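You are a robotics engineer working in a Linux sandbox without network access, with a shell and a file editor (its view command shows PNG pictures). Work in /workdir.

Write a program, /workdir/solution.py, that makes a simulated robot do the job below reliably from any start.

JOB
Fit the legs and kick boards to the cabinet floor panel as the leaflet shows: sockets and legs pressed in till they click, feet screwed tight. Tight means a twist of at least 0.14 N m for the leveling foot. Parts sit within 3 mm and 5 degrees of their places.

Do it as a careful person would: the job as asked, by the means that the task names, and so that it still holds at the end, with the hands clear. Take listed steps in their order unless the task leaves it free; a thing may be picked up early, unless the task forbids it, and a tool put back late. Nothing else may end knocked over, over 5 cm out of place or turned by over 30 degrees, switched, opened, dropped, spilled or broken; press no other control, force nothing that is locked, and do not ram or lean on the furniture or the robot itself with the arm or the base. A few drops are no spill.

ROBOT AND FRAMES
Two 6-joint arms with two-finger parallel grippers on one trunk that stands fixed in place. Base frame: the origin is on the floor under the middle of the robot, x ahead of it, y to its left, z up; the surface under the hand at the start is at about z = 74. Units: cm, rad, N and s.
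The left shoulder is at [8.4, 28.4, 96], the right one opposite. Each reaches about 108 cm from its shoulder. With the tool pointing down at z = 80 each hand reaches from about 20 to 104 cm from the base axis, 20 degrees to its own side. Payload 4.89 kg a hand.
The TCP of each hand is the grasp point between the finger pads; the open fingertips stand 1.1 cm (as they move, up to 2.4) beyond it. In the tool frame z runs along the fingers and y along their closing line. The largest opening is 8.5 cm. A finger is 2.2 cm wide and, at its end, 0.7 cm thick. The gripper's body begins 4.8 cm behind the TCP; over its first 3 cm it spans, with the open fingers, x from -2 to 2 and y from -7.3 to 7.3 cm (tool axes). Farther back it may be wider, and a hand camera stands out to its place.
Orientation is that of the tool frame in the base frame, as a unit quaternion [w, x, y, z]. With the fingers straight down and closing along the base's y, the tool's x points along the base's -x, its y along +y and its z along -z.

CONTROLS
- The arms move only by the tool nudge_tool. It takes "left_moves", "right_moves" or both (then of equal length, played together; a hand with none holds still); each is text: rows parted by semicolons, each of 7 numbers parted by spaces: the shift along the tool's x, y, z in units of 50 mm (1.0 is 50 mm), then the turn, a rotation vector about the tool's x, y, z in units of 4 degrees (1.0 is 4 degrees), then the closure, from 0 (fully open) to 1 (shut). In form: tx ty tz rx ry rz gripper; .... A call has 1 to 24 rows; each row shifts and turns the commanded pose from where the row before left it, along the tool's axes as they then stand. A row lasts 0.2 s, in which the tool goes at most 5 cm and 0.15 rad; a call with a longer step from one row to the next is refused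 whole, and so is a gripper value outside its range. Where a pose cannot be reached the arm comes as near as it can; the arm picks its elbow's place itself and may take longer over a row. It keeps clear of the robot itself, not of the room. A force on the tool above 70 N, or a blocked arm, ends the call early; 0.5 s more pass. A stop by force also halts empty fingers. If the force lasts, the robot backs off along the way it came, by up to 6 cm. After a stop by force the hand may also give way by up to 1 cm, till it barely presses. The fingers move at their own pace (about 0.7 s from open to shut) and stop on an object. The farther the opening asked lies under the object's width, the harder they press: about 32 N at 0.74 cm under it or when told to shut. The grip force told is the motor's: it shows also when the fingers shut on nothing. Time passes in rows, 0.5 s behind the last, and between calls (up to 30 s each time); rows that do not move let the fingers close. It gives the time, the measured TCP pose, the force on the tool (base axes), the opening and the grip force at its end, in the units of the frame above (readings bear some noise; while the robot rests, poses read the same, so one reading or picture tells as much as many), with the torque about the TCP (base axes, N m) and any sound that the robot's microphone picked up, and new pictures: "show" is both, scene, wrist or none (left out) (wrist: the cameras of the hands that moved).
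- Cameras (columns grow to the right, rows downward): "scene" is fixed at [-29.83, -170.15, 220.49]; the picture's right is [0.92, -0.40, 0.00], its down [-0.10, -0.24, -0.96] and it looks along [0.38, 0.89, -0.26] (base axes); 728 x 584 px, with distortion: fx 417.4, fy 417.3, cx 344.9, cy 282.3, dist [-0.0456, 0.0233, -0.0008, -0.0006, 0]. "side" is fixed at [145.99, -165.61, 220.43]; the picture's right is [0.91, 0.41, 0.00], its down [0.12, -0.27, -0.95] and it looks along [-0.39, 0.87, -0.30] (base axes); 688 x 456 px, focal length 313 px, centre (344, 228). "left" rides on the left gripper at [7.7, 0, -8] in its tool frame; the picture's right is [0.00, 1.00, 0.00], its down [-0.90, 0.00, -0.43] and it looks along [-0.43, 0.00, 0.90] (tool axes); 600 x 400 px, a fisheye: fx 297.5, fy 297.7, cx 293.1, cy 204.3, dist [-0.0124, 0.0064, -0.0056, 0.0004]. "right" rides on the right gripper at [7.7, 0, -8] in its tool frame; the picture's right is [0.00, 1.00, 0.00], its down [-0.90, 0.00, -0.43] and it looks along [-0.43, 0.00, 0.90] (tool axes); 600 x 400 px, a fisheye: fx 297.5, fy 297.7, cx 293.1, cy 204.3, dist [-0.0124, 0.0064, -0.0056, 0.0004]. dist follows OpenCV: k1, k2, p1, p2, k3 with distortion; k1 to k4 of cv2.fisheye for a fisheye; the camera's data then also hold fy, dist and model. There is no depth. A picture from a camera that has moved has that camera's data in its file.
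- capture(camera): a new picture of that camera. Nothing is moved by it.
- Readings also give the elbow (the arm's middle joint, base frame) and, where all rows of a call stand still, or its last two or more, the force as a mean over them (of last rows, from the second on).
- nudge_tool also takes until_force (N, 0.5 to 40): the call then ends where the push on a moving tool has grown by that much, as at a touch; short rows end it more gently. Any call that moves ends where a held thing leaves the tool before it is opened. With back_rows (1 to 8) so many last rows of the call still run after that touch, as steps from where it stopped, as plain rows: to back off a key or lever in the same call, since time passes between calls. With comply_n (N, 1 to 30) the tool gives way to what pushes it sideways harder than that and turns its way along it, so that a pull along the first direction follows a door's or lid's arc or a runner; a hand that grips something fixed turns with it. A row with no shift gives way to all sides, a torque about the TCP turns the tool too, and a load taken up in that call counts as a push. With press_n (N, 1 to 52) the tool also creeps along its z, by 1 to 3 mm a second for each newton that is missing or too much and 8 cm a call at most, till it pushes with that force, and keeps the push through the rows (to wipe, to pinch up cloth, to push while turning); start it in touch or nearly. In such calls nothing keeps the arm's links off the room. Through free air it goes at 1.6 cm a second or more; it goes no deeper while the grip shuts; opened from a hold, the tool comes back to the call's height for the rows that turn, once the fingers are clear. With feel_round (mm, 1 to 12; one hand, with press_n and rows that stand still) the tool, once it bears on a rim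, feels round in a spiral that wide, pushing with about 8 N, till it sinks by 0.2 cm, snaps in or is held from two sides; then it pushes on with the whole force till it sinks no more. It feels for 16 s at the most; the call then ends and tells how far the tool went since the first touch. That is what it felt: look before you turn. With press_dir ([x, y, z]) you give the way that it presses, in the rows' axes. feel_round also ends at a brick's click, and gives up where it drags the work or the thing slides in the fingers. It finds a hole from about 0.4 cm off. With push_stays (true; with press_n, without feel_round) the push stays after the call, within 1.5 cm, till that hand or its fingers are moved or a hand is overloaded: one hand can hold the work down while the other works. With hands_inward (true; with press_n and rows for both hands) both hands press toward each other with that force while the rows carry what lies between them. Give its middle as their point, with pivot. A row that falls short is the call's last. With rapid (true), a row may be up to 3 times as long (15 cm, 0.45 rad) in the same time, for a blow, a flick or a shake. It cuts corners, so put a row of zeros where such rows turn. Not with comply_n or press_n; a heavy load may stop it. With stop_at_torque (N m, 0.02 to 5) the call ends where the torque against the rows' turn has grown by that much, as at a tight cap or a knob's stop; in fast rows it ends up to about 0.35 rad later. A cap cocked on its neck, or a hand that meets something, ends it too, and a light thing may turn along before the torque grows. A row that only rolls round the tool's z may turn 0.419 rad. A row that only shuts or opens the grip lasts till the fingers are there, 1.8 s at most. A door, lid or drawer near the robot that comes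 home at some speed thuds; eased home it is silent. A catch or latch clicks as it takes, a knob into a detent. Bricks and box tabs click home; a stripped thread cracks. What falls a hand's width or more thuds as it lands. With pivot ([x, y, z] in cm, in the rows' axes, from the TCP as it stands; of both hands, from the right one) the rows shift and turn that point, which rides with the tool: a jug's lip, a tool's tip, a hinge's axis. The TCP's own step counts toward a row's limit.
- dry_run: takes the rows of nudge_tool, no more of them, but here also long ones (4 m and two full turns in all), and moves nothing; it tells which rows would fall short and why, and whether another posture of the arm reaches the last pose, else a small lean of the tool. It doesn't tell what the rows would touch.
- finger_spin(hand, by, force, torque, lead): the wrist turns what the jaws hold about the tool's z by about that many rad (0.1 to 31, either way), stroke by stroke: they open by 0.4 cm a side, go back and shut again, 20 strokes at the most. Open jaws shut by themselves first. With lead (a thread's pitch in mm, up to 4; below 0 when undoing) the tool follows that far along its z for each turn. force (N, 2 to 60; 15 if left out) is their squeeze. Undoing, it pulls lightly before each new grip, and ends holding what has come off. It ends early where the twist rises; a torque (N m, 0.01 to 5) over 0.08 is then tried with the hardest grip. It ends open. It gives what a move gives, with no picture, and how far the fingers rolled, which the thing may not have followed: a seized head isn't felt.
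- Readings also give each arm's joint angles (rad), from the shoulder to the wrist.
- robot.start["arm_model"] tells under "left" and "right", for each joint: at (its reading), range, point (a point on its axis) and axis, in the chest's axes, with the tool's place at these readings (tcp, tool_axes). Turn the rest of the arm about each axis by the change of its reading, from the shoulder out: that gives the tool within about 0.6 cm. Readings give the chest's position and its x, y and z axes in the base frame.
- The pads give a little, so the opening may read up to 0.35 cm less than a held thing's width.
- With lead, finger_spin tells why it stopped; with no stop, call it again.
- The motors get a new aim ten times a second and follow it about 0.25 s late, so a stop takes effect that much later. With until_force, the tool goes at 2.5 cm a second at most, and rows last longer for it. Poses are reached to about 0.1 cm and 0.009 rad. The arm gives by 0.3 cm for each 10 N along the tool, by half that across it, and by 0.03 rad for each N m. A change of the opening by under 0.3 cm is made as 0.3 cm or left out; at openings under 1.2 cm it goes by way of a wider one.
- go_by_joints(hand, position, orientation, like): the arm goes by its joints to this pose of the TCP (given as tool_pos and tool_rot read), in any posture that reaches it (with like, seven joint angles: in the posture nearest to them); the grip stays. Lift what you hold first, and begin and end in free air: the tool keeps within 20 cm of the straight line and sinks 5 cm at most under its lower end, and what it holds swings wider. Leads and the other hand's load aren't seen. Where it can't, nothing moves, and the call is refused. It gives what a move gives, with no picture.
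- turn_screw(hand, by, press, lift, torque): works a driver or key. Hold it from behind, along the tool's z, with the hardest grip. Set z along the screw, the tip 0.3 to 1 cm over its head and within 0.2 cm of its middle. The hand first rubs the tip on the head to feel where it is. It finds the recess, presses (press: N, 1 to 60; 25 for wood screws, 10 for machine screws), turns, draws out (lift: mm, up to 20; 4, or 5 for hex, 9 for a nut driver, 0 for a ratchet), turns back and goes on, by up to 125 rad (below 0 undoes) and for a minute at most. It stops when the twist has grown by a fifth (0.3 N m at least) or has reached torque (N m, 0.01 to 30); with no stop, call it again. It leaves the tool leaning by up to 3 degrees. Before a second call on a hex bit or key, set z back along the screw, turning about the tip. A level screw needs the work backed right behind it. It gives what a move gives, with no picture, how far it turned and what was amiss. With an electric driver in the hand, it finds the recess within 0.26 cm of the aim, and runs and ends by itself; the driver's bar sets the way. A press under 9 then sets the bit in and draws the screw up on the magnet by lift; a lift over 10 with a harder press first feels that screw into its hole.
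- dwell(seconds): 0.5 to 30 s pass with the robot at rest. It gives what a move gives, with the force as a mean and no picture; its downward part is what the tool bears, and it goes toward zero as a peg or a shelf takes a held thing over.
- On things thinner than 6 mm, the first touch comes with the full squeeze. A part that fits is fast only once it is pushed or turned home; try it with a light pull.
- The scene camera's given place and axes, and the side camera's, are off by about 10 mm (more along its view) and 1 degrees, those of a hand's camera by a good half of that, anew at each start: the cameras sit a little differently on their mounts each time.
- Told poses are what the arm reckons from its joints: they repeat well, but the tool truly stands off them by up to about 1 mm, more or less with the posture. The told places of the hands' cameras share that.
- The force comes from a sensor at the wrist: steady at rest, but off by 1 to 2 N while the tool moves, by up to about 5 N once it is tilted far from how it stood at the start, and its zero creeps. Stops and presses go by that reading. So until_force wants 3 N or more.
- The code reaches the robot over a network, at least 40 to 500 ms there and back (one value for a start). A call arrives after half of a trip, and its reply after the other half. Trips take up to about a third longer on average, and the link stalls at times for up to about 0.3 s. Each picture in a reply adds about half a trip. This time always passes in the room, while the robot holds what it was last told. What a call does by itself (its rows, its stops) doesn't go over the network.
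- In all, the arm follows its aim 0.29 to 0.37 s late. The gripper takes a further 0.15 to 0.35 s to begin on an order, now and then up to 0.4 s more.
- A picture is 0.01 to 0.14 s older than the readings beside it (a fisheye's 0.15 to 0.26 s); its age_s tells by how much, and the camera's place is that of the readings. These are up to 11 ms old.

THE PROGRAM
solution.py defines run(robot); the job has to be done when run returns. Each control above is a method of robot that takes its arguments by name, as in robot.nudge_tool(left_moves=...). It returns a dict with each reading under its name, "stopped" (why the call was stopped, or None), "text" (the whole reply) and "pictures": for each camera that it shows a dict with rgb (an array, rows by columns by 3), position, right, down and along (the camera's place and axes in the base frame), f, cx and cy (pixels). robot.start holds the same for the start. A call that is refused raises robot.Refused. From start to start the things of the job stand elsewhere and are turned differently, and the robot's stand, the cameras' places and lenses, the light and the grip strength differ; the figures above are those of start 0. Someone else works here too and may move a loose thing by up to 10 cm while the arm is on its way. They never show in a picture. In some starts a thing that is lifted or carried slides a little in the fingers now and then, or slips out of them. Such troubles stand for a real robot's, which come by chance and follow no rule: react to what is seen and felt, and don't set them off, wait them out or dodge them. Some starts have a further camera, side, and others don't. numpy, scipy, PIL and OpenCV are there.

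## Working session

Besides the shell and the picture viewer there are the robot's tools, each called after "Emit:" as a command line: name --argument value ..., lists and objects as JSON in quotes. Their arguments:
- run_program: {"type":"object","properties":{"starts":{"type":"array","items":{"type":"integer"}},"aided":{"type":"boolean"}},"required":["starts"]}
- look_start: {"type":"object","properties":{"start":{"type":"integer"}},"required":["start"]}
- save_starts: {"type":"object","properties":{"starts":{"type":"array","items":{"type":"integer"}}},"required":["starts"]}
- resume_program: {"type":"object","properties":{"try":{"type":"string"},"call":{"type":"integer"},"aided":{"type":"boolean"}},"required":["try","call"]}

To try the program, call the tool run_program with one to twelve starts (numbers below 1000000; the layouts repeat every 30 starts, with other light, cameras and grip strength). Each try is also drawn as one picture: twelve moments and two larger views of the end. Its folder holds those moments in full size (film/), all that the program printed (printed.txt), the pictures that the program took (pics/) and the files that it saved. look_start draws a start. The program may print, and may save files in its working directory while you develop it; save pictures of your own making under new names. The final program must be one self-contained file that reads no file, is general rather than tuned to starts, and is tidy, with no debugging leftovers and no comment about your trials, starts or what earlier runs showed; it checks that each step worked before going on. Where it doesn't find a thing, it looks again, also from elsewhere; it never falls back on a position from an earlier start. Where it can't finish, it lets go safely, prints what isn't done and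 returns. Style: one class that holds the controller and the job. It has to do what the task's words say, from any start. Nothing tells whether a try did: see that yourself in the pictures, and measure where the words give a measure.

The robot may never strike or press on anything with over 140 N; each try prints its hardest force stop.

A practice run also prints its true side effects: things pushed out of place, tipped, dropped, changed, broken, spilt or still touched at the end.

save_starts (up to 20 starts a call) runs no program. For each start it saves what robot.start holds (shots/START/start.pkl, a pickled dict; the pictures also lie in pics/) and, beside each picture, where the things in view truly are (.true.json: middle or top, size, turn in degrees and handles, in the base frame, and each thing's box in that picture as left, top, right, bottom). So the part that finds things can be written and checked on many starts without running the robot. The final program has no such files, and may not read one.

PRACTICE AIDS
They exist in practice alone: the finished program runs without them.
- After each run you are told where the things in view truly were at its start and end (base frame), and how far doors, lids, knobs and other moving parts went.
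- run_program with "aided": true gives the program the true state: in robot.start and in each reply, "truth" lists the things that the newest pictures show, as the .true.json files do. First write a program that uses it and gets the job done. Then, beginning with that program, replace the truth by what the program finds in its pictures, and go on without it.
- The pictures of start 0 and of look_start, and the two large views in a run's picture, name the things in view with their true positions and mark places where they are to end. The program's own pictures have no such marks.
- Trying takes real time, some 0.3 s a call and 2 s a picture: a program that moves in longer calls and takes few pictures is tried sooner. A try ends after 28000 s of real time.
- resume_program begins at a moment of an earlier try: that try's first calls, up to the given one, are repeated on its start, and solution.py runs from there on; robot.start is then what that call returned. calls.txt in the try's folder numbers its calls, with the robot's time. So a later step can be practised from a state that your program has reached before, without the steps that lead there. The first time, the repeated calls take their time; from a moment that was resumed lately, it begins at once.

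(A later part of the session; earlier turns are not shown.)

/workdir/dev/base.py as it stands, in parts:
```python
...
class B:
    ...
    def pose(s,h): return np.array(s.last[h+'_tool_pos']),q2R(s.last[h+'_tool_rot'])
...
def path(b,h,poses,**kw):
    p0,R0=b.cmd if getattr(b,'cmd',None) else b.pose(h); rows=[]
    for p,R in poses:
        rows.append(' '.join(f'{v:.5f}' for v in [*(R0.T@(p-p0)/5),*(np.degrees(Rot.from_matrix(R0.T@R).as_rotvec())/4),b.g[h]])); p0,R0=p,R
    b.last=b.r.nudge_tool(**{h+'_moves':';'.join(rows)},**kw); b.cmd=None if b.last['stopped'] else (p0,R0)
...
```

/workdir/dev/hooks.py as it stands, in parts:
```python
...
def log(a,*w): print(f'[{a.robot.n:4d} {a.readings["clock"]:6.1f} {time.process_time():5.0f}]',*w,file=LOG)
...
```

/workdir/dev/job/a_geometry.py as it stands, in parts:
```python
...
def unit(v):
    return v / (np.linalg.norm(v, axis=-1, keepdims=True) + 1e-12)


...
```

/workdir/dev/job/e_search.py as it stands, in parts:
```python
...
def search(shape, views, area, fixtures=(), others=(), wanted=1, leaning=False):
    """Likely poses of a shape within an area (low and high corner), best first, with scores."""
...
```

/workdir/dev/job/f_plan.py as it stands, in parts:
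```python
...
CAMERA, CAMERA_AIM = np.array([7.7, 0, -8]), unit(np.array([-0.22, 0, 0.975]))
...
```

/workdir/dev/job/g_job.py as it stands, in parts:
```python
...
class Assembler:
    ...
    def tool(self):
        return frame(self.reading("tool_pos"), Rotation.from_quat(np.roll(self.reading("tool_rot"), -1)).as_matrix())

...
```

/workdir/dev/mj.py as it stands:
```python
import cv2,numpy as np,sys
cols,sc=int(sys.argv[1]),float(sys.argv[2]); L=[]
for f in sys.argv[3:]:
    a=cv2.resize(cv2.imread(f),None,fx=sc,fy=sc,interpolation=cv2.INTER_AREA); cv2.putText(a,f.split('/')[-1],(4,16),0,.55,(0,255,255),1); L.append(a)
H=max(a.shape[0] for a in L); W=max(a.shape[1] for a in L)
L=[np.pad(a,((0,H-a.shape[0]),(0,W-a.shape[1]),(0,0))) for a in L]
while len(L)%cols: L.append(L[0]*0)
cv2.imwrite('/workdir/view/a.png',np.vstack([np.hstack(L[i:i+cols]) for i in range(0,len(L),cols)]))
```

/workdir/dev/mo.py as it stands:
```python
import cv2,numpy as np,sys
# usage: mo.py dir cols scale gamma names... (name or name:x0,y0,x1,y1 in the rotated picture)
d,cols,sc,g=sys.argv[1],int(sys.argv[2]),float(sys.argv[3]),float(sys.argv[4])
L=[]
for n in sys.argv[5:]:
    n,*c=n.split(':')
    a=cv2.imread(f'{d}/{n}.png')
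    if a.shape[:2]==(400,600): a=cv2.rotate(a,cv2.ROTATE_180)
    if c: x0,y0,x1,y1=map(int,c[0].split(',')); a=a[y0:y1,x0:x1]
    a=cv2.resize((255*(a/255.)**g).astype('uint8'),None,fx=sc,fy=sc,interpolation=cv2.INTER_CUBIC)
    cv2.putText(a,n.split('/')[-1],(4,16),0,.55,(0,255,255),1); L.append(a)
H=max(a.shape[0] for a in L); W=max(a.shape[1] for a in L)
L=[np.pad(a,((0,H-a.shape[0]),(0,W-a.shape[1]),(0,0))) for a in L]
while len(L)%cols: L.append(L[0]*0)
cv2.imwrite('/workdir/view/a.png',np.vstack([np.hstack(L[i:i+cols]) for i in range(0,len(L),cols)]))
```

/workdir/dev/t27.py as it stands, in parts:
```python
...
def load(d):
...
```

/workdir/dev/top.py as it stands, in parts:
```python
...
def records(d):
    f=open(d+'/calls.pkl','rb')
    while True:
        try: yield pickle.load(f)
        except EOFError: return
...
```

```bash
cd /workdir/dev; ls ../runs/032_start199/ov | tr '\n' ' '; for r in ../runs/0[12]*_start{19,49,79,109,139,169} ../runs/03*_start199; do [ -f $r/log.txt ] && { echo $r; grep -A8 '===== connector' $r/log.txt | grep -E 'plan|held d|TROUBLE' | cut -c1-220; }; done; ls ../runs/032_start199/pics | grep png | sed -n '55,75p' | tr '\n' ' '
```

```text
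0042_take.jpg 0047_aim.jpg 0061_take.jpg 0066_aim.jpg 0080_take.jpg 0085_aim.jpg 0100_take.jpg 0105_aim.jpg 0120_take.jpg 0124_aim.jpg 0138_take.jpg 0142_aim.jpg 0157_inspect.jpg 0162_take.jpg 0166_aim.jpg 0181_inspect.jpg 0186_take.jpg 0190_aim.jpg 0207_take.jpg 0215_aim.jpg 0231_take.jpg 0235_aim.jpg 0251_take.jpg 0255_aim.jpg 0271_inspect.jpg 0276_take.jpg 0288_aim.jpg 0301_aim.jpg 0315_inspect.jpg 0320_take.jpg 0329_aim.jpg 0344_inspect.jpg 0349_take.jpg 0354_aim.jpg 0365_aim.jpg 0376_aim.jpg 0394_aim.jpg 0415_take.jpg 0419_aim.jpg 0468_take.jpg 0472_aim.jpg 0534_take.jpg 0538_aim.jpg 0600_take.jpg 0603_aim.jpg ../runs/019_start49
[ 245  614.3    90] plan right connector [ 97.21 -32.06  74.95] tilt 90.0 az 0.4 cost 6.5 final True open 5.1 lean 30->60 cam [  5.     0.6  -13.92] tcp [ 1.92  0.6  -3.25] goal [ 66.45 -21.94  83.93] (0.1s)
[ 251  628.7    95] plan right connector [ 97.22 -32.05  74.94] tilt 90.0 az 0.6 cost 6.5 final True open 5.1 lean 30->60 cam [  5.     0.6  -13.92] tcp [ 1.92  0.6  -3.25] goal [ 66.45 -21.94  83.93] (0.1s)
[ 260  654.2    95]   held d [-0.08 -0.02 -0.02] [-0.32 -0.51  0.08] score [0.48 0.47] | truth d [ 0.03  0.08 -0.09] yaw -180.0 tilt 180
../runs/027_start139
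[ 331  727.7   101] plan right connector [ 97.22 -32.35  74.88] tilt 90.2 az 0.4 cost 6.5 final True open 5.1 lean 30->60 cam [  5.     0.6  -13.92] tcp [ 1.92  0.6  -3.25] goal [ 66.34 -22.02  83.93] (0.1s)
[ 337  741.5   106] plan right connector [ 97.16 -32.09  74.95] tilt 90.0 az 0.6 cost 6.5 final True open 5.1 lean 30->60 cam [  5.     0.6  -13.92] tcp [ 1.92  0.6  -3.25] goal [ 66.34 -22.02  83.93] (0.1s)
[ 346  765.2   106]   held d [-0.02 -0.08  0.03] [ 0.29 -0.38 -0.23] score [0.51 0.49 0.5 ] | truth d [ 0.03  0.05 -0.25] yaw 179.0 tilt 179
../runs/029_start169
../runs/032_start199
[ 265  640.1   128] plan right connector [ 97.23 -31.99  74.93] tilt 90.0 az 0.5 cost 6.5 final True open 5.1 lean 30->60 cam [  5.     0.6  -13.92] tcp [ 1.92  0.6  -3.25] goal [ 66.46 -22.14  83.94] (0.1s)
[ 271  653.9   135] plan right connector [ 97.24 -32.04  74.97] tilt 90.0 az 0.9 cost 6.5 final True open 5.1 lean 30->60 cam [  5.     0.6  -13.92] tcp [ 1.92  0.6  -3.25] goal [ 66.46 -22.14  83.94] (0.1s)
[ 280  679.2   136]   held d [ 4.5  -0.12  1.96] [ 0.46 77.04 -0.95] score [0.26 0.22 0.28 0.33 0.3  0.3  0.22 0.28 0.42 0.6  0.21 0.23 0.2  0.26 0.09 0.25 0.24 0.33] | truth d [ 0.02 -0.08 -0.19] yaw -179.0 tilt 105
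[ 280  679.2   136] TROUBLE the connector lies badly in the fingers
[ 290  702.0   141]   held d [-0.06  0.09  0.09] [ 0.06 -3.02  1.08] score [0.58 0.52 0.52] | truth d [ 0.03 -0.15 -0.06] yaw -2.0 tilt 176
[ 311  747.0   184] plan right connector [ 83.72 -12.48  79.96] tilt 2.8 az 178.6 cost 0.3 final True open 5.1 lean 3->0 cam [ 0.6  7.7 11.9] tcp [0.6 0.  3.9] goal [ 66.49 -22.14  83.9 ] (0.0s)
[ 315  787.2   189] plan right connector [ 83.74 -12.74  79.9 ] tilt 0.0 az 177.4 cost 0.3 final True open 5.1 lean 0->0 cam [ 0.6  7.7 11.9] tcp [0.6 0.  3.9] goal [ 66.49 -22.14  83.9 ] (0.0s)
[ 339  839.8   231] plan right connector [ 83.73 -12.38  79.86] tilt 0.1 az -178.6 cost 0.4 final True open 5.1 lean 0->0 cam [ 0.6  7.7 11.9] tcp [0.6 0.  3.9] goal [ 66.5  -22.14  83.89] (0.0s)
[ 344  881.7   236] plan right connector [ 83.79 -12.37  79.91] tilt 1.9 az -178.7 cost 0.4 final True open 5.1 lean 2->0 cam [ 0.6  7.7 11.9] tcp [0.6 0.  3.9] goal [ 66.5  -22.14  83.89] (0.0s)
284_right.png 288_right.png 292_right.png 306_right.png 309_right.png 312_right.png 319_right.png 323_right.png 325_right.png 327_right.png 330_right.png 337_right.png 339_right.png 341_right.png 343_right.png 345_right.png 348_right.png 350_right.png 352_right.png 355_right.png 357_right.png 
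```

```bash
cd /workdir/dev; python3 mj.py 2 0.75 ../runs/032_start199/ov/0271_inspect.jpg ../runs/032_start199/ov/0276_take.jpg ../runs/032_start199/ov/0288_aim.jpg ../runs/032_start199/ov/0320_take.jpg && python3 - <<'E'
from top import *
for d,lo,hi in (('../runs/032_start199',272,281),('../runs/027_start139',338,346)):
  for n,(name,kw,r) in enumerate(records(d)):
    if lo<=n<=hi and name!='capture': print(n,r['right_tool_pos'],r['right_contact_force'],r['right_wrist_torque'],r['right_finger_gap'],r['right_grasp_force'],[ (t['centre'],t['tilt']) for t in r.get('truth') or [] if 'conn' in t['name']])
    if n>hi: break
E
```

```text
272 [90.52, -32.73, 82.92] [-0.5, 0.1, 0.6] [0.0, 0.05, 0.03] 5.07 0.0 [([97.2, -32.7, 75.5], 90)]
274 [91.24, -32.83, 82.05] [-1.0, -0.2, 0.3] [0.0, -0.05, 0.03] 5.07 0.0 [([97.2, -32.7, 75.5], 90)]
275 [94.22, -32.76, 76.89] [-0.4, -0.2, 1.0] [0.0, 0.06, 0.05] 5.07 0.0 [([97.2, -32.7, 75.5], 90)]
276 [94.22, -32.75, 76.91] [-0.2, 0.0, 1.0] [0.01, 0.09, 0.05] 3.03 34.7 [([97.2, -32.7, 75.5], 90)]
277 [94.24, -32.72, 80.89] [-0.6, 0.2, -0.3] [-0.02, -0.02, -0.01] 3.03 34.3 [([97.3, -32.7, 79.5], 90)]
278 [94.19, -32.69, 97.85] [-0.3, -0.1, -0.3] [-0.01, 0.04, 0.02] 3.03 34.4 [([94.9, -32.7, 92.1], 166)]
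279 [67.07, -15.54, 93.8] [-1.3, -1.3, -1.2] [0.02, -0.09, 0.13] 3.03 34.9 [([67.1, -21.2, 93.0], 105)]
281 [67.07, -15.54, 95.78] [-1.3, -1.3, -1.3] [0.02, -0.1, 0.1] 3.03 35.1 [([67.1, -21.2, 95.0], 105)]
338 [90.4, -32.78, 82.9] [-1.0, 0.5, -2.1] [-0.03, -0.27, -0.01] 5.12 0.0 [([97.2, -32.7, 75.5], 90)]
340 [91.29, -32.76, 81.99] [-1.1, -0.2, -1.8] [0.05, -0.26, 0.03] 5.12 0.1 [([97.2, -32.7, 75.5], 90)]
341 [94.29, -32.83, 76.81] [-1.0, 0.1, -1.8] [0.01, -0.24, 0.01] 5.12 0.1 [([97.2, -32.7, 75.5], 90)]
342 [94.28, -32.82, 76.83] [-1.0, 0.1, -1.7] [0.02, -0.29, 0.01] 3.04 41.0 [([97.3, -32.8, 75.5], 90)]
343 [94.25, -32.81, 80.8] [-1.0, 0.3, -2.3] [-0.03, -0.25, -0.03] 3.04 41.3 [([97.3, -32.8, 79.5], 90)]
344 [94.3, -32.8, 97.76] [-1.3, 0.0, -2.4] [0.01, -0.29, 0.0] 3.04 41.2 [([97.3, -32.8, 96.5], 90)]
345 [67.13, -15.57, 93.82] [1.2, 0.1, 1.7] [0.29, 0.05, -0.15] 3.04 41.1 [([67.1, -16.9, 90.8], 179)]
```

View /workdir/view/a.png

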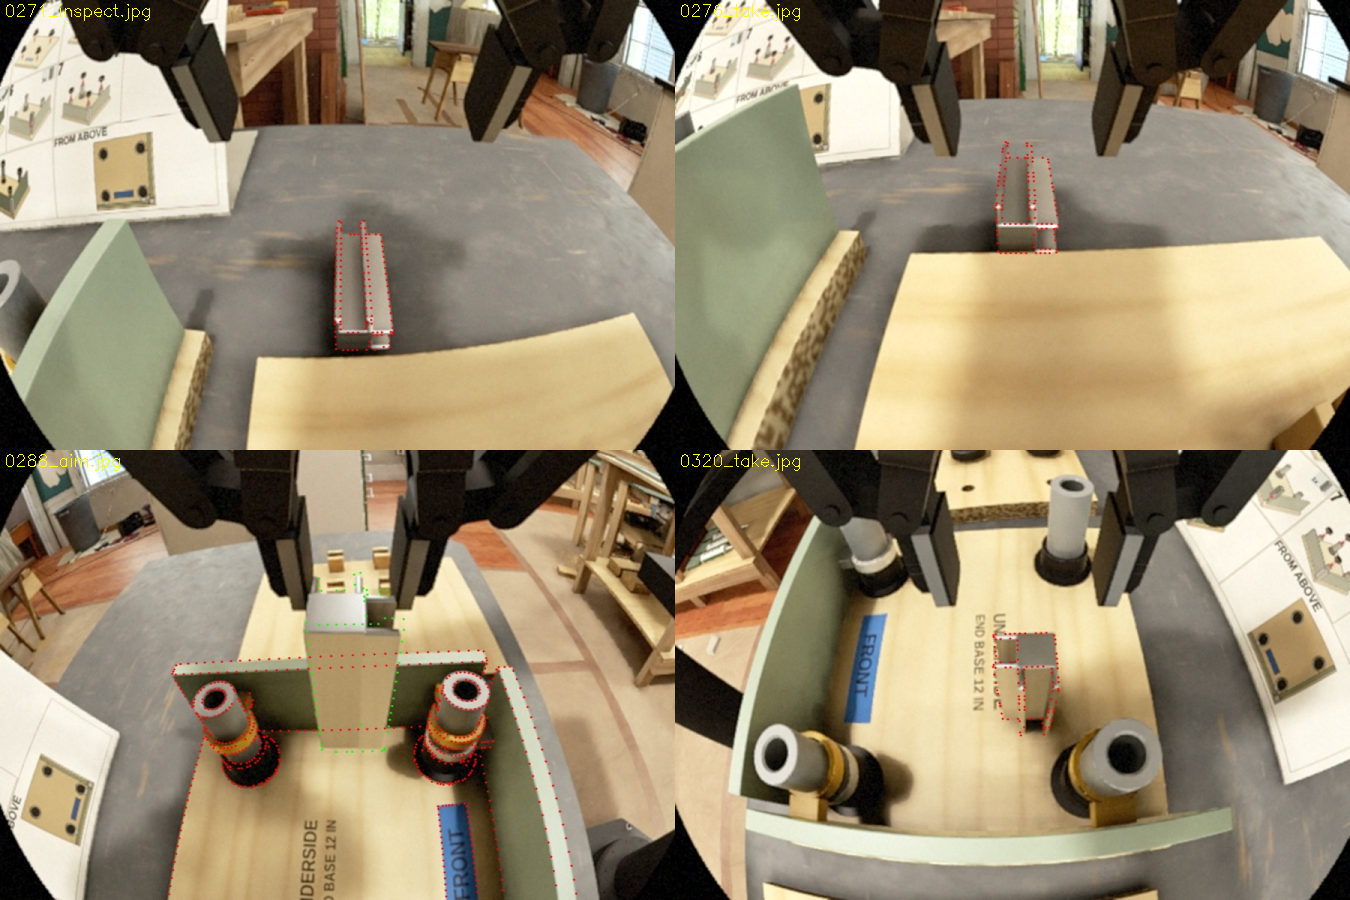

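```bash
cd /workdir; grep -l 'lies badly' runs/*/printed.txt | while read f; do echo $f $(grep -c . $f) $(grep badly $f); done; cat runs/033_start1008/printed.txt; ls runs/033_start1008/pics/*.png | xargs -n1 basename | tr '\n' ' '
```

```text
runs/016_start42/printed.txt 11 Trouble: the leg lies badly in the fingers.
runs/027_start137/printed.txt 11 Trouble: the side board lies badly in the fingers.
runs/029_start179/printed.txt 10 Trouble: the side board lies badly in the fingers.
runs/032_start199/printed.txt 3 Trouble: the connector lies badly in the fingers.
runs/033_start1008/printed.txt 2 Trouble: the socket lies badly in the fingers.
runs/033_start1009/printed.txt 1 Trouble: the connector lies badly in the fingers.
Trouble: the socket lies badly in the fingers.
Trouble: the connector does not enter its place.
000_left.png 000_right.png 000_scene.png 003_right.png 006_right.png 008_right.png 011_right.png 013_right.png 016_right.png 018_right.png 021_right.png 023_right.png 027_left.png 030_left.png 032_left.png 035_left.png 037_left.png 040_left.png 042_left.png 045_left.png 049_right.png 059_right.png 073_right.png 082_right.png 086_right.png 088_right.png 090_right.png 094_right.png 102_left.png 105_left.png 107_left.png 109_left.png 112_left.png 114_left.png 116_left.png 118_left.png 121_left.png 129_left.png 142_left.png 151_left.png 161_left.png 170_left.png 183_right.png 189_right.png 204_right.png 207_right.png 209_right.png 217_right.png 229_right.png 238_right.png 252_right.png 255_right.png 257_right.png 265_right.png 278_right.png 281_right.png 283_right.png 292_right.png 303_right.png 307_right.png 311_right.png 324_right.png 328_right.png 332_right.png 347_right.png 350_right.png 352_right.png 360_right.png 371_right.png 382_right.png 412_right.png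 415_right.png 417_right.png 419_right.png 448_right.png 478_right.png 505_right.png 524_right.png 526_right.png 528_right.png 531_right.png 538_right.png 541_right.png 543_right.png 545_right.png 547_right.png 549_right.png 551_right.png 553_right.png 557_left.png 560_left.png 563_right.png 571_right.png 584_right.png 600_right.png 602_right.png 606_right.png 608_right.png 615_right.png 679_right.png 685_right.png 766_left.png 774_left.png 839_left.png 847_left.png 
```

```bash
cd /workdir; python3 dev/mo.py runs/033_start1008/pics 3 0.85 0.8 347_right 352_right 360_right 371_right 382_right 448_right 505_right 531_right 584_right && sed -n 335,400p runs/033_start1008/calls.txt | awk '{printf "%s %s %s; ",$1,$2,substr($4,1,3)}'
```

```text
335 770.2 nud; 336 771.5 nud; 337 773.7 nud; 338 775.1 nud; 339 776.4 nud; 340 777.7 nud; 341 779.7 nud; 342 779.8 cap; 343 782.0 nud; 344 783.2 nud; 345 784.5 nud; 346 785.8 nud; 347 787.0 nud; 348 789.1 nud; 349 790.6 nud; 350 791.8 nud; 351 793.1 nud; 352 794.4 nud; 353 795.6 nud; 354 797.7 nud; 355 799.1 nud; 356 800.4 nud; 357 801.7 nud; 358 802.9 nud; 359 804.2 nud; 360 806.1 nud; 361 807.6 nud; 362 808.8 nud; 363 810.1 nud; 364 811.4 nud; 365 812.6 nud; 366 814.8 nud; 367 816.2 nud; 368 817.5 nud; 369 818.6 nud; 370 822.9 nud; 371 822.9 cap; 372 826.7 nud; 373 826.8 cap; 374 831.0 nud; 375 831.0 cap; 376 839.3 nud; 377 839.3 cap; 378 841.4 nud; 379 842.7 nud; 380 843.9 nud; 381 845.2 nud; 382 846.4 nud; 383 848.6 nud; 384 850.0 nud; 385 851.2 nud; 386 852.5 nud; 387 853.7 nud; 388 856.0 nud; 389 857.4 nud; 390 858.7 nud; 391 859.9 nud; 392 861.2 nud; 393 862.5 nud; 394 864.6 nud; 395 866.0 nud; 396 867.3 nud; 397 868.6 nud; 398 869.8 nud; 399 871.1 nud; 400 873.2 nud; 
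```

View /workdir/view/a.png

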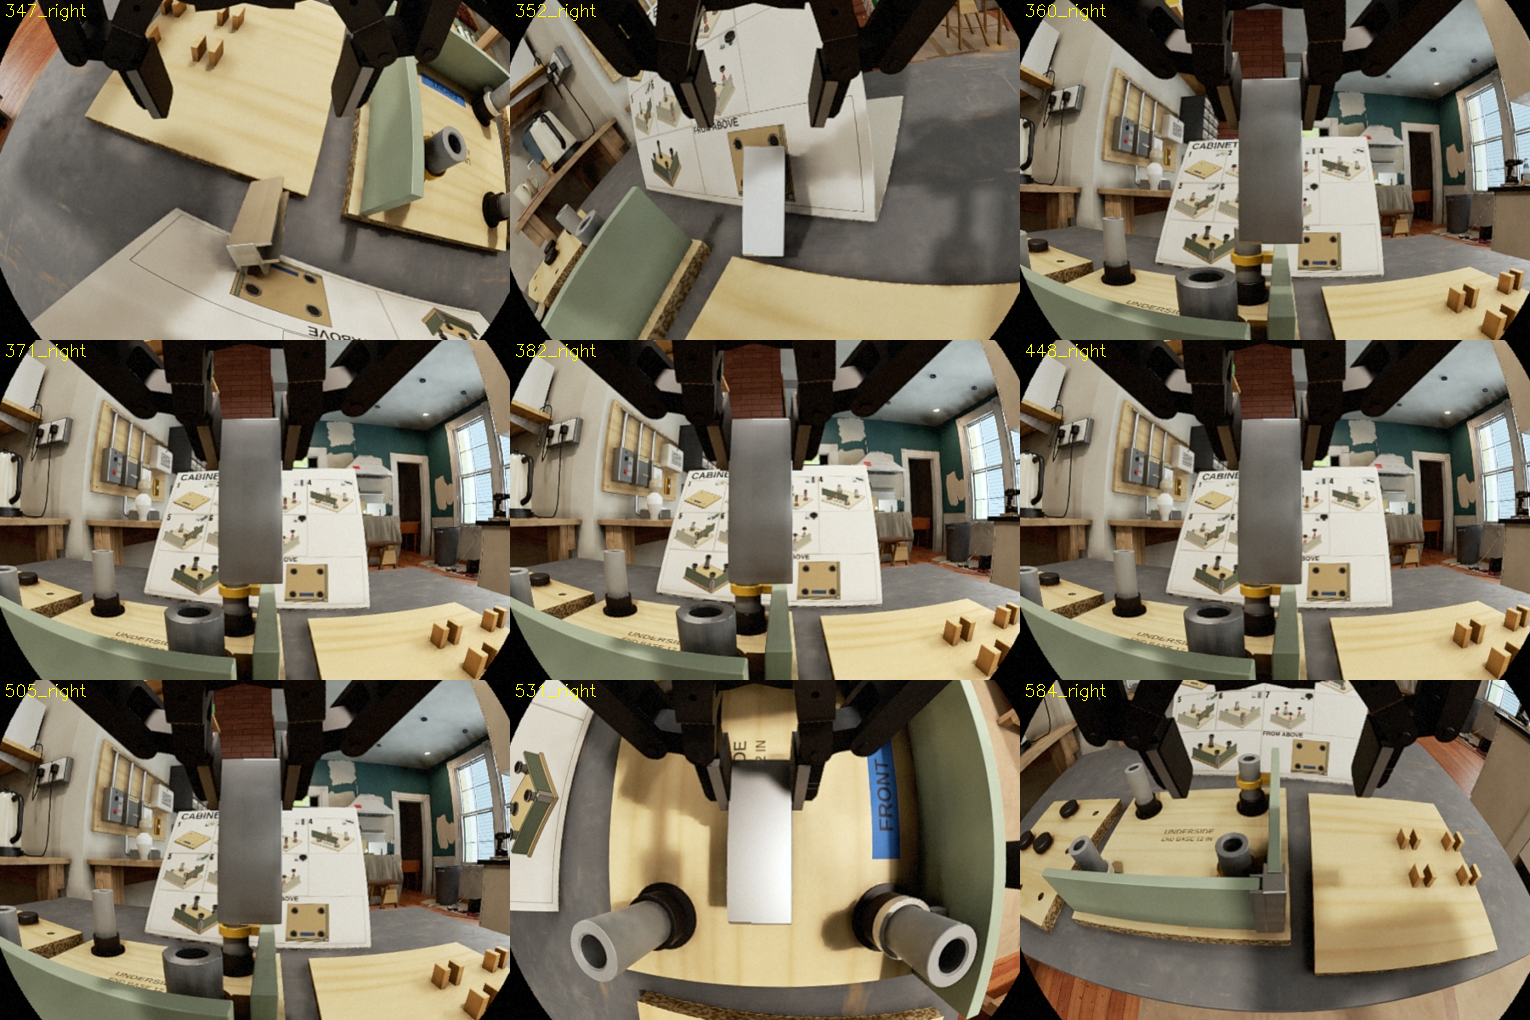

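```bash
cd /workdir/dev; python3 - <<'E'
import glob,re,collections
st=collections.defaultdict(list)
for f in sorted(glob.glob('../runs/02[4-9]_*/log.txt')+glob.glob('../runs/03*_*/log.txt')):
    name=None;n=0;plan=''
    for l in open(f):
        m=re.search(r'plan (\w+) (.*?) \[.*final True.*lean (\d+)->(\d+)',l)
        if m: name=m.group(2); plan=int(m.group(4)); n=0
        if 'enter False' in l: n+=1
        if 'enter True' in l or 'does not enter' in l: st[name].append((n,plan,f.split('/')[2]))
for k,v in st.items():
    print(k,len(v),sorted(collections.Counter(x[0] for x in v).items()))
    print('    ',[x for x in v if x[0]>=2][:20])
v=st['connector']
for lo,hi in ((0,15),(15,35),(35,45),(45,55),(55,80)): print(lo,hi,[x[0] for x in v if lo<=x[1]<hi])
E
for r in ../runs/032_start198 ../runs/032_start228; do grep -A22 '===== connector' $r/log.txt | grep -E 'plan|held d|panel d|offset|enter' | cut -c1-220; done
```

```text
socket 280 [(0, 275), (1, 2), (2, 3)]
     [(2, 20, '028_start162'), (2, 10, '031_start193'), (2, 20, '031_start195')]
leg 279 [(0, 249), (1, 13), (2, 9), (6, 1), (10, 4), (15, 1), (18, 2)]
     [(2, 70, '024_start118'), (2, 60, '027_start122'), (10, 70, '027_start124'), (2, 70, '027_start126'), (6, 70, '027_start128'), (10, 70, '027_start139'), (10, 70, '028_start144'), (2, 70, '028_start149'), (2, 70, '029_start167'), (18, 70, '029_start180'), (10, 60, '030_start187'), (2, 50, '030_start191'), (2, 70, '031_start188'), (15, 60, '031_start190'), (2, 60, '031_start192'), (2, 70, '032_start222'), (18, 60, '032_start226')]
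front board 65 [(0, 64), (1, 1)]
     []
side board 63 [(0, 63)]
     []
connector 63 [(0, 44), (1, 7), (2, 3), (3, 4), (4, 1), (7, 3), (19, 1)]
     [(2, 0, '024_start104'), (7, 70, '024_start108'), (4, 0, '024_start95'), (7, 60, '028_start153'), (3, 0, '028_start162'), (2, 40, '031_start196'), (19, 70, '032_start198'), (3, 0, '032_start199'), (3, 0, '032_start220'), (3, 0, '032_start222'), (2, 60, '032_start223'), (7, 70, '032_start228')]
foot 232 [(0, 231), (1, 1)]
     []
0 15 [0, 0, 2, 0, 0, 0, 0, 4, 0, 0, 0, 1, 0, 0, 0, 0, 0, 0, 0, 1, 0, 0, 0, 0, 0, 3, 0, 0, 0, 0, 0, 0, 0, 0, 0, 1, 3, 3, 0, 3, 0, 0, 0, 0]
15 35 [0, 0]
35 45 [1, 0, 0, 2]
45 55 [0, 0, 1, 1]
55 80 [7, 0, 0, 7, 1, 0, 19, 2, 7]
[ 250  677.6   117] plan right connector [100.66 -32.32  78.28] tilt 49.3 az -3.4 cost 7.5 final True open 5.1 lean 37->70 cam [-11.84   0.6   -1.29] tcp [-1.69  0.6   3.21] goal [ 71.42 -22.13  83.93] (0.1s)
[ 256  692.2   122] plan right connector [100.62 -32.35  78.32] tilt 51.2 az -3.5 cost 8.6 final True open 5.1 lean 38->70 cam [-11.84   0.6   -1.29] tcp [-1.69  0.6   3.21] goal [ 71.42 -22.13  83.93] (0.2s)
[ 265  717.8   123]   held d [-0.05 -0.02  0.49] [ 0.59 -0.2  -0.57] score [0.65 0.68 0.65] | truth d [ 0.41  0.01 -0.14] yaw -92.0 tilt 2
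[ 265  717.8   123]   panel d [ 0.   -0.03 -0.08] [-0.07 -0.01 -0.13] score 0.51 | truth d [-0.11 -0.01 -0.02] yaw -90.0 tilt 0
[ 265  717.8   123]   boards offset [-0.01  0.02 -0.  ]
[ 273  732.9   123] enter False 0.93 lined [-0.02 -0.07  0.07] [ 0.1  -0.51 -0.36]
[ 276  736.8   124]   held d [-0.02  0.    0.  ] [-0.04 -0.09  0.17] score [0.65 0.63 0.63] | truth d [ 0.49  0.04 -0.11] yaw -92.0 tilt 2
[ 276  736.8   124]   panel d [ 0.04 -0.03 -0.  ] [-0.05  0.01 -0.06] score 0.51 | truth d [-0.07 -0.04 -0.03] yaw -90.0 tilt 0
[ 276  736.8   124]   boards offset [ 0.02 -0.03  0.  ]
[ 284  751.6   124] enter False 1.05 lined [ 0.11 -0.04 -0.04] [ 0.17  0.47 -0.28]
[ 287  755.4   124]   held d [ 0.01 -0.01 -0.02] [-0.   -0.23  0.03] score [0.58 0.57 0.59] | truth d [ 0.44  0.03 -0.07] yaw -92.0 tilt 2
[ 287  755.4   124]   panel d [-0.04 -0.01 -0.01] [-0.04  0.    0.04] score 0.52 | truth d [-0.11 -0.05 -0.04] yaw -90.0 tilt 0
[ 287  755.4   125]   boards offset [-0.01  0.01 -0.  ]
[ 295  770.6   125] enter False 0.92 lined [-0.   -0.03 -0.01] [ 0.11  0.14 -0.15]
[ 306  755.5   136] plan right connector [100.78 -32.45  78.26] tilt 49.5 az -4.1 cost 7.3 final True open 5.1 lean 36->70 cam [-11.84   0.6   -1.29] tcp [-1.69  0.6   3.21] goal [ 71.47 -22.21  83.93] (0.1s)
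[ 312  769.2   143] plan right connector [100.89 -32.34  78.23] tilt 46.1 az -3.7 cost 7.7 final True open 5.1 lean 39->70 cam [-11.84   0.6   -1.29] tcp [-1.69  0.6   3.21] goal [ 71.47 -22.21  83.93] (0.1s)
[ 321  793.4   143]   held d [ 0.01 -0.06  0.02] [ 0.34 -0.47 -0.27] score [0.61 0.59 0.59] | truth d [0.18 0.03 0.07] yaw -90.0 tilt 2
[ 321  793.4   143]   panel d [-0.01 -0.    0.04] [ 0.04 -0.04  0.02] score 0.52 | truth d [ 0.02 -0.06  0.1 ] yaw -90.0 tilt 0
[ 321  793.4   143]   boards offset [-0.03 -0.01 -0.  ]
[ 329  807.0   144] enter False 1.00 lined [-0.01 -0.04  0.  ] [ 0.03 -0.01 -0.1 ]
[ 332  810.6   144]   held d [ 0.02 -0.01  0.03] [ 0.07 -0.12  0.07] score [0.58 0.55 0.58] | truth d [ 0.17 -0.05  0.07] yaw -90.0 tilt 3
[ 332  810.6   144]   panel d [-0.01  0.03 -0.  ] [ 0.02 -0.02 -0.04] score 0.53 | truth d [ 0.01 -0.03  0.1 ] yaw -90.0 tilt 0
[ 332  810.6   144]   boards offset [0. 0. 0.]
[ 340  823.9   144] enter False 0.95 lined [-0.02  0.03 -0.02] [-0.46 -0.05 -0.22]
[ 343  827.5   144]   held d [ 0.   -0.02 -0.02] [ 0.03 -0.06  0.02] score [0.59 0.58 0.58] | truth d [ 0.13 -0.06  0.07] yaw -90.0 tilt 3
[ 343  827.5   145]   panel d [-0.01 -0.01  0.02] [ 0.02 -0.02  0.04] score 0.53 | truth d [ 0.   -0.03  0.12] yaw -90.0 tilt 0
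[ 343  827.5   145]   boards offset [-0.01 -0.01 -0.  ]
[ 349  837.9   145] enter False 0.99 lined [ 0.03  0.   -0.01] [0.09 0.26 0.1 ]
```

```bash
cd /workdir/dev; cat > t54.py <<'E'
# bias of (held - panel) estimate along the camera's level direction, by lean
from top import *
import collections
R=collections.defaultdict(list)
for d in sorted(glob.glob('../runs/02[4-9]_*')+glob.glob('../runs/03*_*')):
    if not os.path.exists(d+'/log.txt'): continue
    L=open(d+'/log.txt').read().split('\n')
    cams={}
    for f in glob.glob(d+'/pics/*.json'):
        pass
    want={}
    name=None
    for i,l in enumerate(L):
        m=re.search(r'plan (\w+) (.*?) \[.*final (\w+).*lean (\d+)->(\d+)',l)
        if m: name=m.group(2) if m.group(3)=='True' else None; ln=int(m.group(5)); hand=m.group(1)
        if name and 'held d' in l and i+1<len(L) and 'panel d' in L[i+1] and 'truth' in l and 'truth' in L[i+1]:
            g=lambda s:np.array(re.search(r'truth d \[([^\]]*)\]',s).group(1).split(),float)
            tries=0
            for k in L[i:]:
                if 'enter True' in k or 'TROUBLE' in k: break
                tries+='enter False' in k
            want[int(l[1:5])]=(name,ln,g(l),g(L[i+1]),tries); name=None
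    f=open(d+'/held.pkl','rb')
    while True:
        try: n,held,shot,cam,seen=Un(f).load()
        except EOFError: break
        if n in want:
            name,ln,eh,ep,tries=want[n]; tool=shot[1]; ahead=unit((tool@(held.pose[:,3]-[*CAMERA,1]))[:3]*(1,1,0))
            R[name,ln].append((eh@ahead,ep@ahead,tries,eh@np.cross(Z,ahead)))
for k in sorted(R):
    v=np.array(R[k]); print(k,len(v),'held',v[:,0].mean().round(2),v[:,0].std().round(2),'panel',v[:,1].mean().round(2),v[:,1].std().round(2),'diff',(v[:,0]-v[:,1]).mean().round(2),(v[:,0]-v[:,1]).std().round(2), [(round(a-b,2),int(t)) for a,b,t,_ in v if t>1])
E
grep -n 'class \|def load_state' harness.py
```

```text
10:class Proxy:
18:class Replay:
19:    class Refused(Exception): pass
32:class Pk(pickle.Pickler):
34:class Upk(pickle.Unpickler):
36:def load_state(path,robot=None):
```

```bash
cd /workdir/dev; sed -i 's/Un(f)/Upk(f)/' t54.py; python3 t54.py
```

```text
Traceback (most recent call last):
  File "/workdir/dev/t54.py", line 23, in <module>
    f=open(d+'/held.pkl','rb')
FileNotFoundError: [Errno 2] No such file or directory: '../runs/024_start102/held.pkl'
```

```bash
cd /workdir/dev; sed -i "s#os.path.exists(d+'/log.txt')#os.path.exists(d+'/held.pkl')#" t54.py; python3 t54.py
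```

```text
('connector', 0) 42 held 0.06 0.07 panel 0.02 0.08 diff 0.04 0.08 [(np.float64(0.09), 2), (np.float64(0.05), 4), (np.float64(0.07), 3), (np.float64(0.21), 3), (np.float64(0.05), 3), (np.float64(0.11), 3)]
('connector', 10) 3 held 0.23 0.05 panel 0.05 0.03 diff 0.18 0.04 []
('connector', 30) 2 held 0.28 0.11 panel 0.11 0.02 diff 0.17 0.08 []
('connector', 40) 4 held -0.05 0.04 panel 0.0 0.07 diff -0.05 0.07 [(np.float64(-0.12), 2)]
('connector', 50) 4 held 0.05 0.11 panel 0.03 0.06 diff 0.02 0.07 []
('connector', 60) 6 held 0.04 0.17 panel -0.06 0.09 diff 0.09 0.16 [(np.float64(0.37), 7), (np.float64(-0.12), 2)]
('connector', 70) 3 held 0.32 0.1 panel -0.04 0.05 diff 0.36 0.15 [(np.float64(0.4), 7), (np.float64(0.52), 19), (np.float64(0.16), 7)]
('foot', 0) 68 held 0.06 0.08 panel 0.01 0.09 diff 0.05 0.06 []
('foot', 10) 103 held 0.08 0.08 panel 0.02 0.07 diff 0.06 0.07 []
('foot', 20) 42 held 0.08 0.07 panel -0.01 0.09 diff 0.09 0.06 []
('foot', 30) 14 held 0.05 0.06 panel -0.02 0.09 diff 0.07 0.1 []
('foot', 40) 4 held 0.07 0.08 panel -0.01 0.03 diff 0.08 0.1 []
('foot', 50) 1 held -0.03 0.0 panel 0.01 0.0 diff -0.03 0.0 []
('front board', 0) 68 held 0.04 0.06 panel 0.01 0.07 diff 0.02 0.06 []
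('front board', 10) 1 held 0.02 0.0 panel 0.06 0.0 diff -0.04 0.0 []
('leg', 0) 39 held -0.0 0.06 panel -0.01 0.06 diff 0.0 0.07 []
('leg', 10) 45 held 0.01 0.08 panel 0.02 0.07 diff -0.01 0.04 []
('leg', 20) 18 held 0.01 0.11 panel -0.01 0.08 diff 0.03 0.1 []
('leg', 30) 4 held 0.03 0.03 panel -0.01 0.05 diff 0.04 0.06 []
('leg', 40) 34 held 0.01 0.07 panel 0.0 0.07 diff 0.01 0.09 []
('leg', 50) 69 held 0.02 0.1 panel 0.03 0.08 diff -0.01 0.08 [(np.float64(-0.1), 2)]
('leg', 60) 45 held 0.01 0.08 panel 0.02 0.08 diff -0.02 0.06 [(np.float64(0.04), 2), (np.float64(0.09), 10), (np.float64(-0.1), 15), (np.float64(-0.11), 2), (np.float64(-0.02), 18)]
('leg', 70) 27 held -0.04 0.08 panel 0.01 0.09 diff -0.06 0.06 [(np.float64(0.0), 2), (np.float64(-0.04), 10), (np.float64(0.05), 2), (np.float64(-0.17), 6), (np.float64(-0.01), 10), (np.float64(-0.14), 10), (np.float64(-0.17), 2), (np.float64(-0.03), 2), (np.float64(-0.08), 18), (np.float64(-0.07), 2), (np.float64(-0.19), 2)]
('side board', 0) 58 held 0.02 0.05 panel -0.0 0.08 diff 0.02 0.05 []
('side board', 10) 6 held 0.0 0.07 panel -0.02 0.06 diff 0.02 0.05 []
('socket', 0) 120 held 0.04 0.07 panel 0.02 0.07 diff 0.01 0.06 []
('socket', 10) 99 held 0.03 0.07 panel 0.0 0.07 diff 0.03 0.07 [(np.float64(0.03), 2)]
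('socket', 20) 64 held 0.02 0.1 panel 0.01 0.08 diff 0.0 0.08 [(np.float64(-0.16), 2), (np.float64(-0.18), 2), (np.float64(-0.05), 2)]
('socket', 30) 1 held 0.03 0.0 panel 0.05 0.0 diff -0.01 0.0 []
```

```bash
cd /workdir/dev; python3 - <<'E'
import re
for d in ('032_start226','030_start187','029_start180'):
    L=open(f'../runs/{d}/log.txt').read().split('\n')
    blocks=[];cur=[]
    for l in L:
        if '=====' in l: blocks.append(cur); cur=[]
        cur.append(l)
    for b in blocks:
        if b and 'leg' in b[0] and sum('enter False' in l for l in b)>5:
            print(d); k=[l for l in b if re.search('plan|take|held d|panel d|sink|enter',l)]
            for l in k[1:12]+['...']+k[-9:]: print(re.sub(r'\s+',' ',l)[:170])
E
```

```text
032_start226
[ 183 495.5 112] take [ 61.02 -31.43 76.86] tilt 89.6 az 157.7 moved [0.07 0.49] score [0.76] gap 3.17 33.3 F [ 0.5 -0.2 3. ] | truth d [-0.18 0.17 0.06] yaw -114.0 tilt 
[ 187 504.6 113] held d [0.16 0.09 0.24] [-2.68 4.64 -0.59] score [0.56 0.64 0.63] | truth d [ 0.01 -0. 0.02] yaw -90.0 tilt 0
[ 187 504.6 113] panel d [0.01 0.05 0.03] [ 0.03 -0.09 0.04] score 0.62 | truth d [-0. 0.02 0.07] yaw -90.0 tilt 0
[ 193 515.7 113] sink 0.91 5 stop r p [ 70.84 -19.45 85.7 ] F [ 1.1 -0.6 1.5] T [0.07 0.05 0.1 ] gap 3.12 in row 9 (right hand): force; 's line, as far along as the too
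[ 194 517.2 113] sink 0.61 5 stop r p [ 70.84 -19.46 85.7 ] F [ 1. -0.6 1.7] T [0.05 0.03 0.06] gap 3.12 in row 4 (right hand): force; 's line, as far along as the too
[ 195 518.7 113] enter False 0.95 lined [ 0.06 0.05 -0.04] [ 0.2 -0. -0.22]
[ 198 522.1 113] held d [-0.02 0. 0. ] [-0.01 -0.07 -0.03] score [0.61 0.61 0.61] | truth d [-0.06 -0.01 0.06] yaw -89.0 tilt 4
[ 198 522.1 113] panel d [-0. 0.01 0.01] [-0.01 -0.05 -0.01] score 0.64 | truth d [-0.01 0.03 0.08] yaw -90.0 tilt 0
[ 203 531.6 113] sink 0.92 5 stop r p [ 70.83 -19.48 85.68] F [ 0.6 -0.9 1.3] T [0.12 0.09 0.04] gap 3.12 in row 8 (right hand): force; 's line, as far along as the too
[ 204 533.3 113] sink 0.60 5 stop r p [ 70.83 -19.49 85.68] F [ 0.6 -0.1 1.3] T [0.1 0.08 0.07] gap 3.12 in row 4 (right hand): force; 's line, as far along as the too
[ 205 534.7 113] enter False 0.99 lined [-0.01 -0.01 -0.03] [0.31 0.01 0.09]
...
[ 307 716.9 119] enter False 1.02 lined [ 0.06 -0.05 -0.05] [0.19 0.38 0.13]
[ 311 723.5 119] sink 0.91 5 stop r p [ 70.84 -19.14 85.8 ] F [ 1. -0.4 1. ] T [0.1 0.06 0.09] gap 3.05 in row 7 (right hand): force; 's line, as far along as the too
[ 312 725.0 119] sink 0.68 5 stop r p [ 70.84 -19.15 85.8 ] F [ 1.1 -0.1 0.9] T [0.09 0.07 0.12] gap 3.05 in row 4 (right hand): force; 's line, as far along as the too
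[ 313 726.4 119] enter False 0.97 lined [ 0.04 0.03 -0.04] [0.19 0.38 0.13]
[ 316 729.9 119] held d [-0.01 0.01 0.01] [-0.12 -0.13 0.05] score [0.66 0.67 0.67] | truth d [-0.04 -0.04 0.04] yaw -88.0 tilt 3
[ 316 729.9 119] panel d [-0. 0.01 0.01] [-0.02 -0. 0.01] score 0.61 | truth d [-0.01 0.01 0.11] yaw -90.0 tilt 0
[ 322 742.5 119] sink 0.95 5 free r p [ 71.01 -19.65 85.09] F [-1.3 0.9 0.7] T [0.16 0.3 0.18] gap 3.05 
[ 322 742.5 119] enter True -0.60 lined [ 0.09 -0.02 0. ] [-0.07 0.07 -0. ]
[ 324 749.2 119] sink 1.70 28.0 free r p [ 70.91 -19.55 83.65] F [-3.3 0. 24.3] T [0.16 0.33 0.09] gap 3.0 
030_start187
[ 323 862.0 188] plan right leg [ 67.77 -33.76 76.81] tilt 89.9 az -31.6 cost 12.0 final False open 4.2 lean 20->20 cam [ -6.38 0. -10.02] tcp [-1.49 0. -0.04] goal [ 76.
[ 328 878.6 189] take [ 67.76 -33.74 76.82] tilt 89.2 az -31.8 moved [0.03 0.76] score [0.72] gap 3.12 41.7 F [0.8 1.3 1.1] | truth d [ 0.06 -0.04 0.02] yaw -122.0 tilt 9
[ 333 886.3 189] held d [-0.05 -0.06 -0.01] [ 0.57 1.14 -0.28] score [0.69 0.63 0.63] | truth d [ 0.06 -0.05 0.12] yaw -136.0 tilt 91
[ 337 895.3 189] plan right leg [ 76.62 -32.62 76.75] tilt 90.0 az -50.3 cost 5.3 final True open 5.2 lean 30->60 cam [-11.81 -0. -1.57] tcp [-1.03 -0. 1.1 ] goal [ 71.57
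[ 343 910.9 192] plan right leg [ 76.68 -32.67 76.79] tilt 89.9 az -50.6 cost 5.3 final True open 5.2 lean 30->60 cam [-11.81 -0. -1.57] tcp [-1.03 -0. 1.1 ] goal [ 71.57
[ 348 924.2 192] take [ 76.62 -32.68 76.82] tilt 89.8 az -50.6 moved [0.07 0.13] score [0.79] gap 3.16 41.6 F [-1. -1.1 1.3] | truth d [ 0.12 -0.08 0.02] yaw -140.0 tilt 
[ 351 931.4 192] held d [-0.88 0. 1.59] [ 0.23 3.99 -0.07] score [0.4 0.52 0.68] | truth d [ 0.12 -0.03 0.11] yaw 161.0 tilt 1
[ 351 931.4 192] panel d [-0.04 0.02 -0.02] [ 0.01 0.06 -0.04] score 0.60 | truth d [ 0. -0.07 0.04] yaw -89.0 tilt 0
[ 355 939.0 192] sink 0.94 5 stop r p [ 69. -16.75 83.54] F [2.4 3.3 2.6] T [-0.12 0.26 -0.44] gap 3.12 in row 9 (right hand): force; 's line, as far along as the too
[ 356 940.7 192] sink 0.62 5 stop r p [ 68.99 -16.72 83.54] F [0.9 3.1 3.2] T [-0.14 0.25 -0.44] gap 3.12 in row 5 (right hand): force; 's line, as far along as the too
[ 357 942.1 192] enter False 0.92 lined [-0.01 0.02 -0.01] [ 0.04 -0.16 -0.14]
...
[ 419 1049.2 197] enter False 1.00 lined [ 0.02 -0.03 -0. ] [0.12 0.17 0.2 ]
[ 423 1055.4 197] sink 0.99 5 stop r p [ 69.13 -16.85 83.78] F [2.3 2.8 1.5] T [-0.14 0.31 -0.41] gap 3.08 in row 8 (right hand): force; 's line, as far along as the too
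[ 424 1056.9 197] sink 0.64 5 stop r p [ 69.11 -16.83 83.74] F [1.8 3.4 1.5] T [-0.11 0.31 -0.41] gap 3.08 in row 5 (right hand): force; 's line, as far along as the too
[ 425 1058.3 197] enter False 0.99 lined [0. 0.02 0.04] [0.12 0.17 0.2 ]
[ 428 1061.5 197] held d [-0.03 -0.04 0.01] [-0.02 0.05 -0.01] score [0.68 0.68 0.68] | truth d [-0.06 -0.13 0.09] yaw 160.0 tilt 2
[ 428 1061.5 197] panel d [ 0. -0.02 0.03] [-0. 0. 0.01] score 0.58 | truth d [ 0. -0.11 0.06] yaw -89.0 tilt 0
[ 434 1073.1 197] sink 0.88 5 free r p [ 68.92 -16.63 83.15] F [1.9 3. 1.2] T [-0.1 0.37 -0.4 ] gap 3.08 
[ 434 1073.1 197] enter True -0.55 lined [-0.01 0.03 -0.07] [ 0. -0.18 0. ]
[ 436 1079.6 197] sink 1.75 28.0 free r p [ 69.04 -16.73 81.64] F [-1.7 5. 19.1] T [-0.38 -0.04 -0.39] gap 3.08 
029_start180
[ 237 601.1 124] plan right leg [ 75.33 -22.86 77.42] tilt 90.0 az 3.2 cost 5.8 final True open 5.2 lean 20->70 cam [-11.27 0. -1.69] tcp [-1.12 0. 2.81] goal [73.08 -0.2
[ 242 627.0 126] plan right leg [ 75.36 -22.85 77.53] tilt 91.2 az 3.3 cost 5.8 final True open 5.2 lean 21->70 cam [-11.27 -0. -1.69] tcp [-1.12 -0. 2.81] goal [73.08 -0
[ 247 640.0 126] take [ 75.32 -22.89 77.53] tilt 91.2 az 3.2 moved [0.05 0.15] score [0.7] gap 3.15 32.7 F [ 0.6 -0.8 0. ] | truth d [0.12 0.01 0.13] yaw 92.0 tilt 90
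[ 252 650.5 127] held d [ 0.04 -0.1 0.25] [-0.83 0.32 0.25] score [0.71 0.71 0.68] | truth d [ 0.08 -0.03 0.06] yaw 134.0 tilt 1
[ 252 650.5 127] panel d [0.12 0.01 0.03] [ 0. -0. 0.03] score 0.54 | truth d [ 0.16 -0.01 0.04] yaw -91.0 tilt 0
[ 258 661.5 127] sink 0.93 5 stop r p [71.79 -0.41 85.25] F [-2. 1.2 0. ] T [-0.06 0.03 -0.19] gap 3.15 in row 11 (right hand): force; 's line, as far along as the to
[ 259 663.1 127] sink 0.47 5 stop r p [71.78 -0.4 85.25] F [-2.1 0.6 0.3] T [-0.09 0.05 -0.19] gap 3.15 in row 4 (right hand): force; 's line, as far along as the too
[ 260 664.5 127] enter False 1.03 lined [-0.01 0.05 -0.02] [-0.12 -0.24 -0.05]
[ 263 667.7 127] held d [-0.02 -0.01 -0.01] [-0.03 0.05 0.03] score [0.67 0.67 0.66] | truth d [ 0.09 -0.07 0.13] yaw 134.0 tilt 2
[ 263 667.7 127] panel d [0.05 0. 0.03] [-0. 0.02 -0.1 ] score 0.54 | truth d [ 0.21 -0.01 0.07] yaw -91.0 tilt 0
[ 269 678.5 127] sink 0.94 5 stop r p [72.03 -0.37 85.45] F [-1.4 1.3 1.3] T [-0.03 -0.06 -0.18] gap 3.15 in row 10 (right hand): force; 's line, as far along as the to
...
[ 386 879.1 132] sink 0.70 5 stop r p [72.21 -0.41 85.49] F [-2.3 1. 0.1] T [-0.03 -0.24 -0.18] gap 3.15 in row 5 (right hand): force; 's line, as far along as the too
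[ 387 880.5 132] enter False 0.95 lined [ 0.02 -0.02 -0. ] [-0.02 -0.19 -0.1 ]
[ 390 883.8 132] held d [-0.02 -0.02 -0.04] [ 0.04 -0.21 -0.04] score [0.67 0.66 0.66] | truth d [ 0.06 -0.05 0.09] yaw 134.0 tilt 1
[ 390 883.8 133] panel d [-0. -0.04 0.04] [-0.01 0.01 -0. ] score 0.56 | truth d [ 0.24 -0.02 0.1 ] yaw -91.0 tilt 0
[ 396 895.0 133] sink 0.94 5 stop r p [71.75 -0.44 85.22] F [-2.3 0.5 -0.9] T [-0.03 -0.15 -0.12] gap 3.15 in row 12 (right hand): force; 's line, as far along as the to
[ 397 897.6 133] sink 0.41 5 free r p [71.76 -0.44 84.68] F [-3.3 0.8 -0.9] T [-0.05 -0.12 -0.15] gap 3.15 
[ 397 897.6 133] enter True -0.68 lined [ 0.03 -0.02 -0.01] [ 0.28 -0.13 0.11]
[ 398 903.0 133] sink 1.62 28.0 free r p [71.92 -0.43 83.39] F [-6.2 -0.5 14.9] T [-0.06 -0.16 -0.16] gap 3.15 
[ 399 905.6 133] sink 0.33 18.200000000000003 free r p [71.87 -0.41 83.29] F [-7.1 -1.1 24.4] T [-0.1 -0.31 -0.16] gap 3.15 
```

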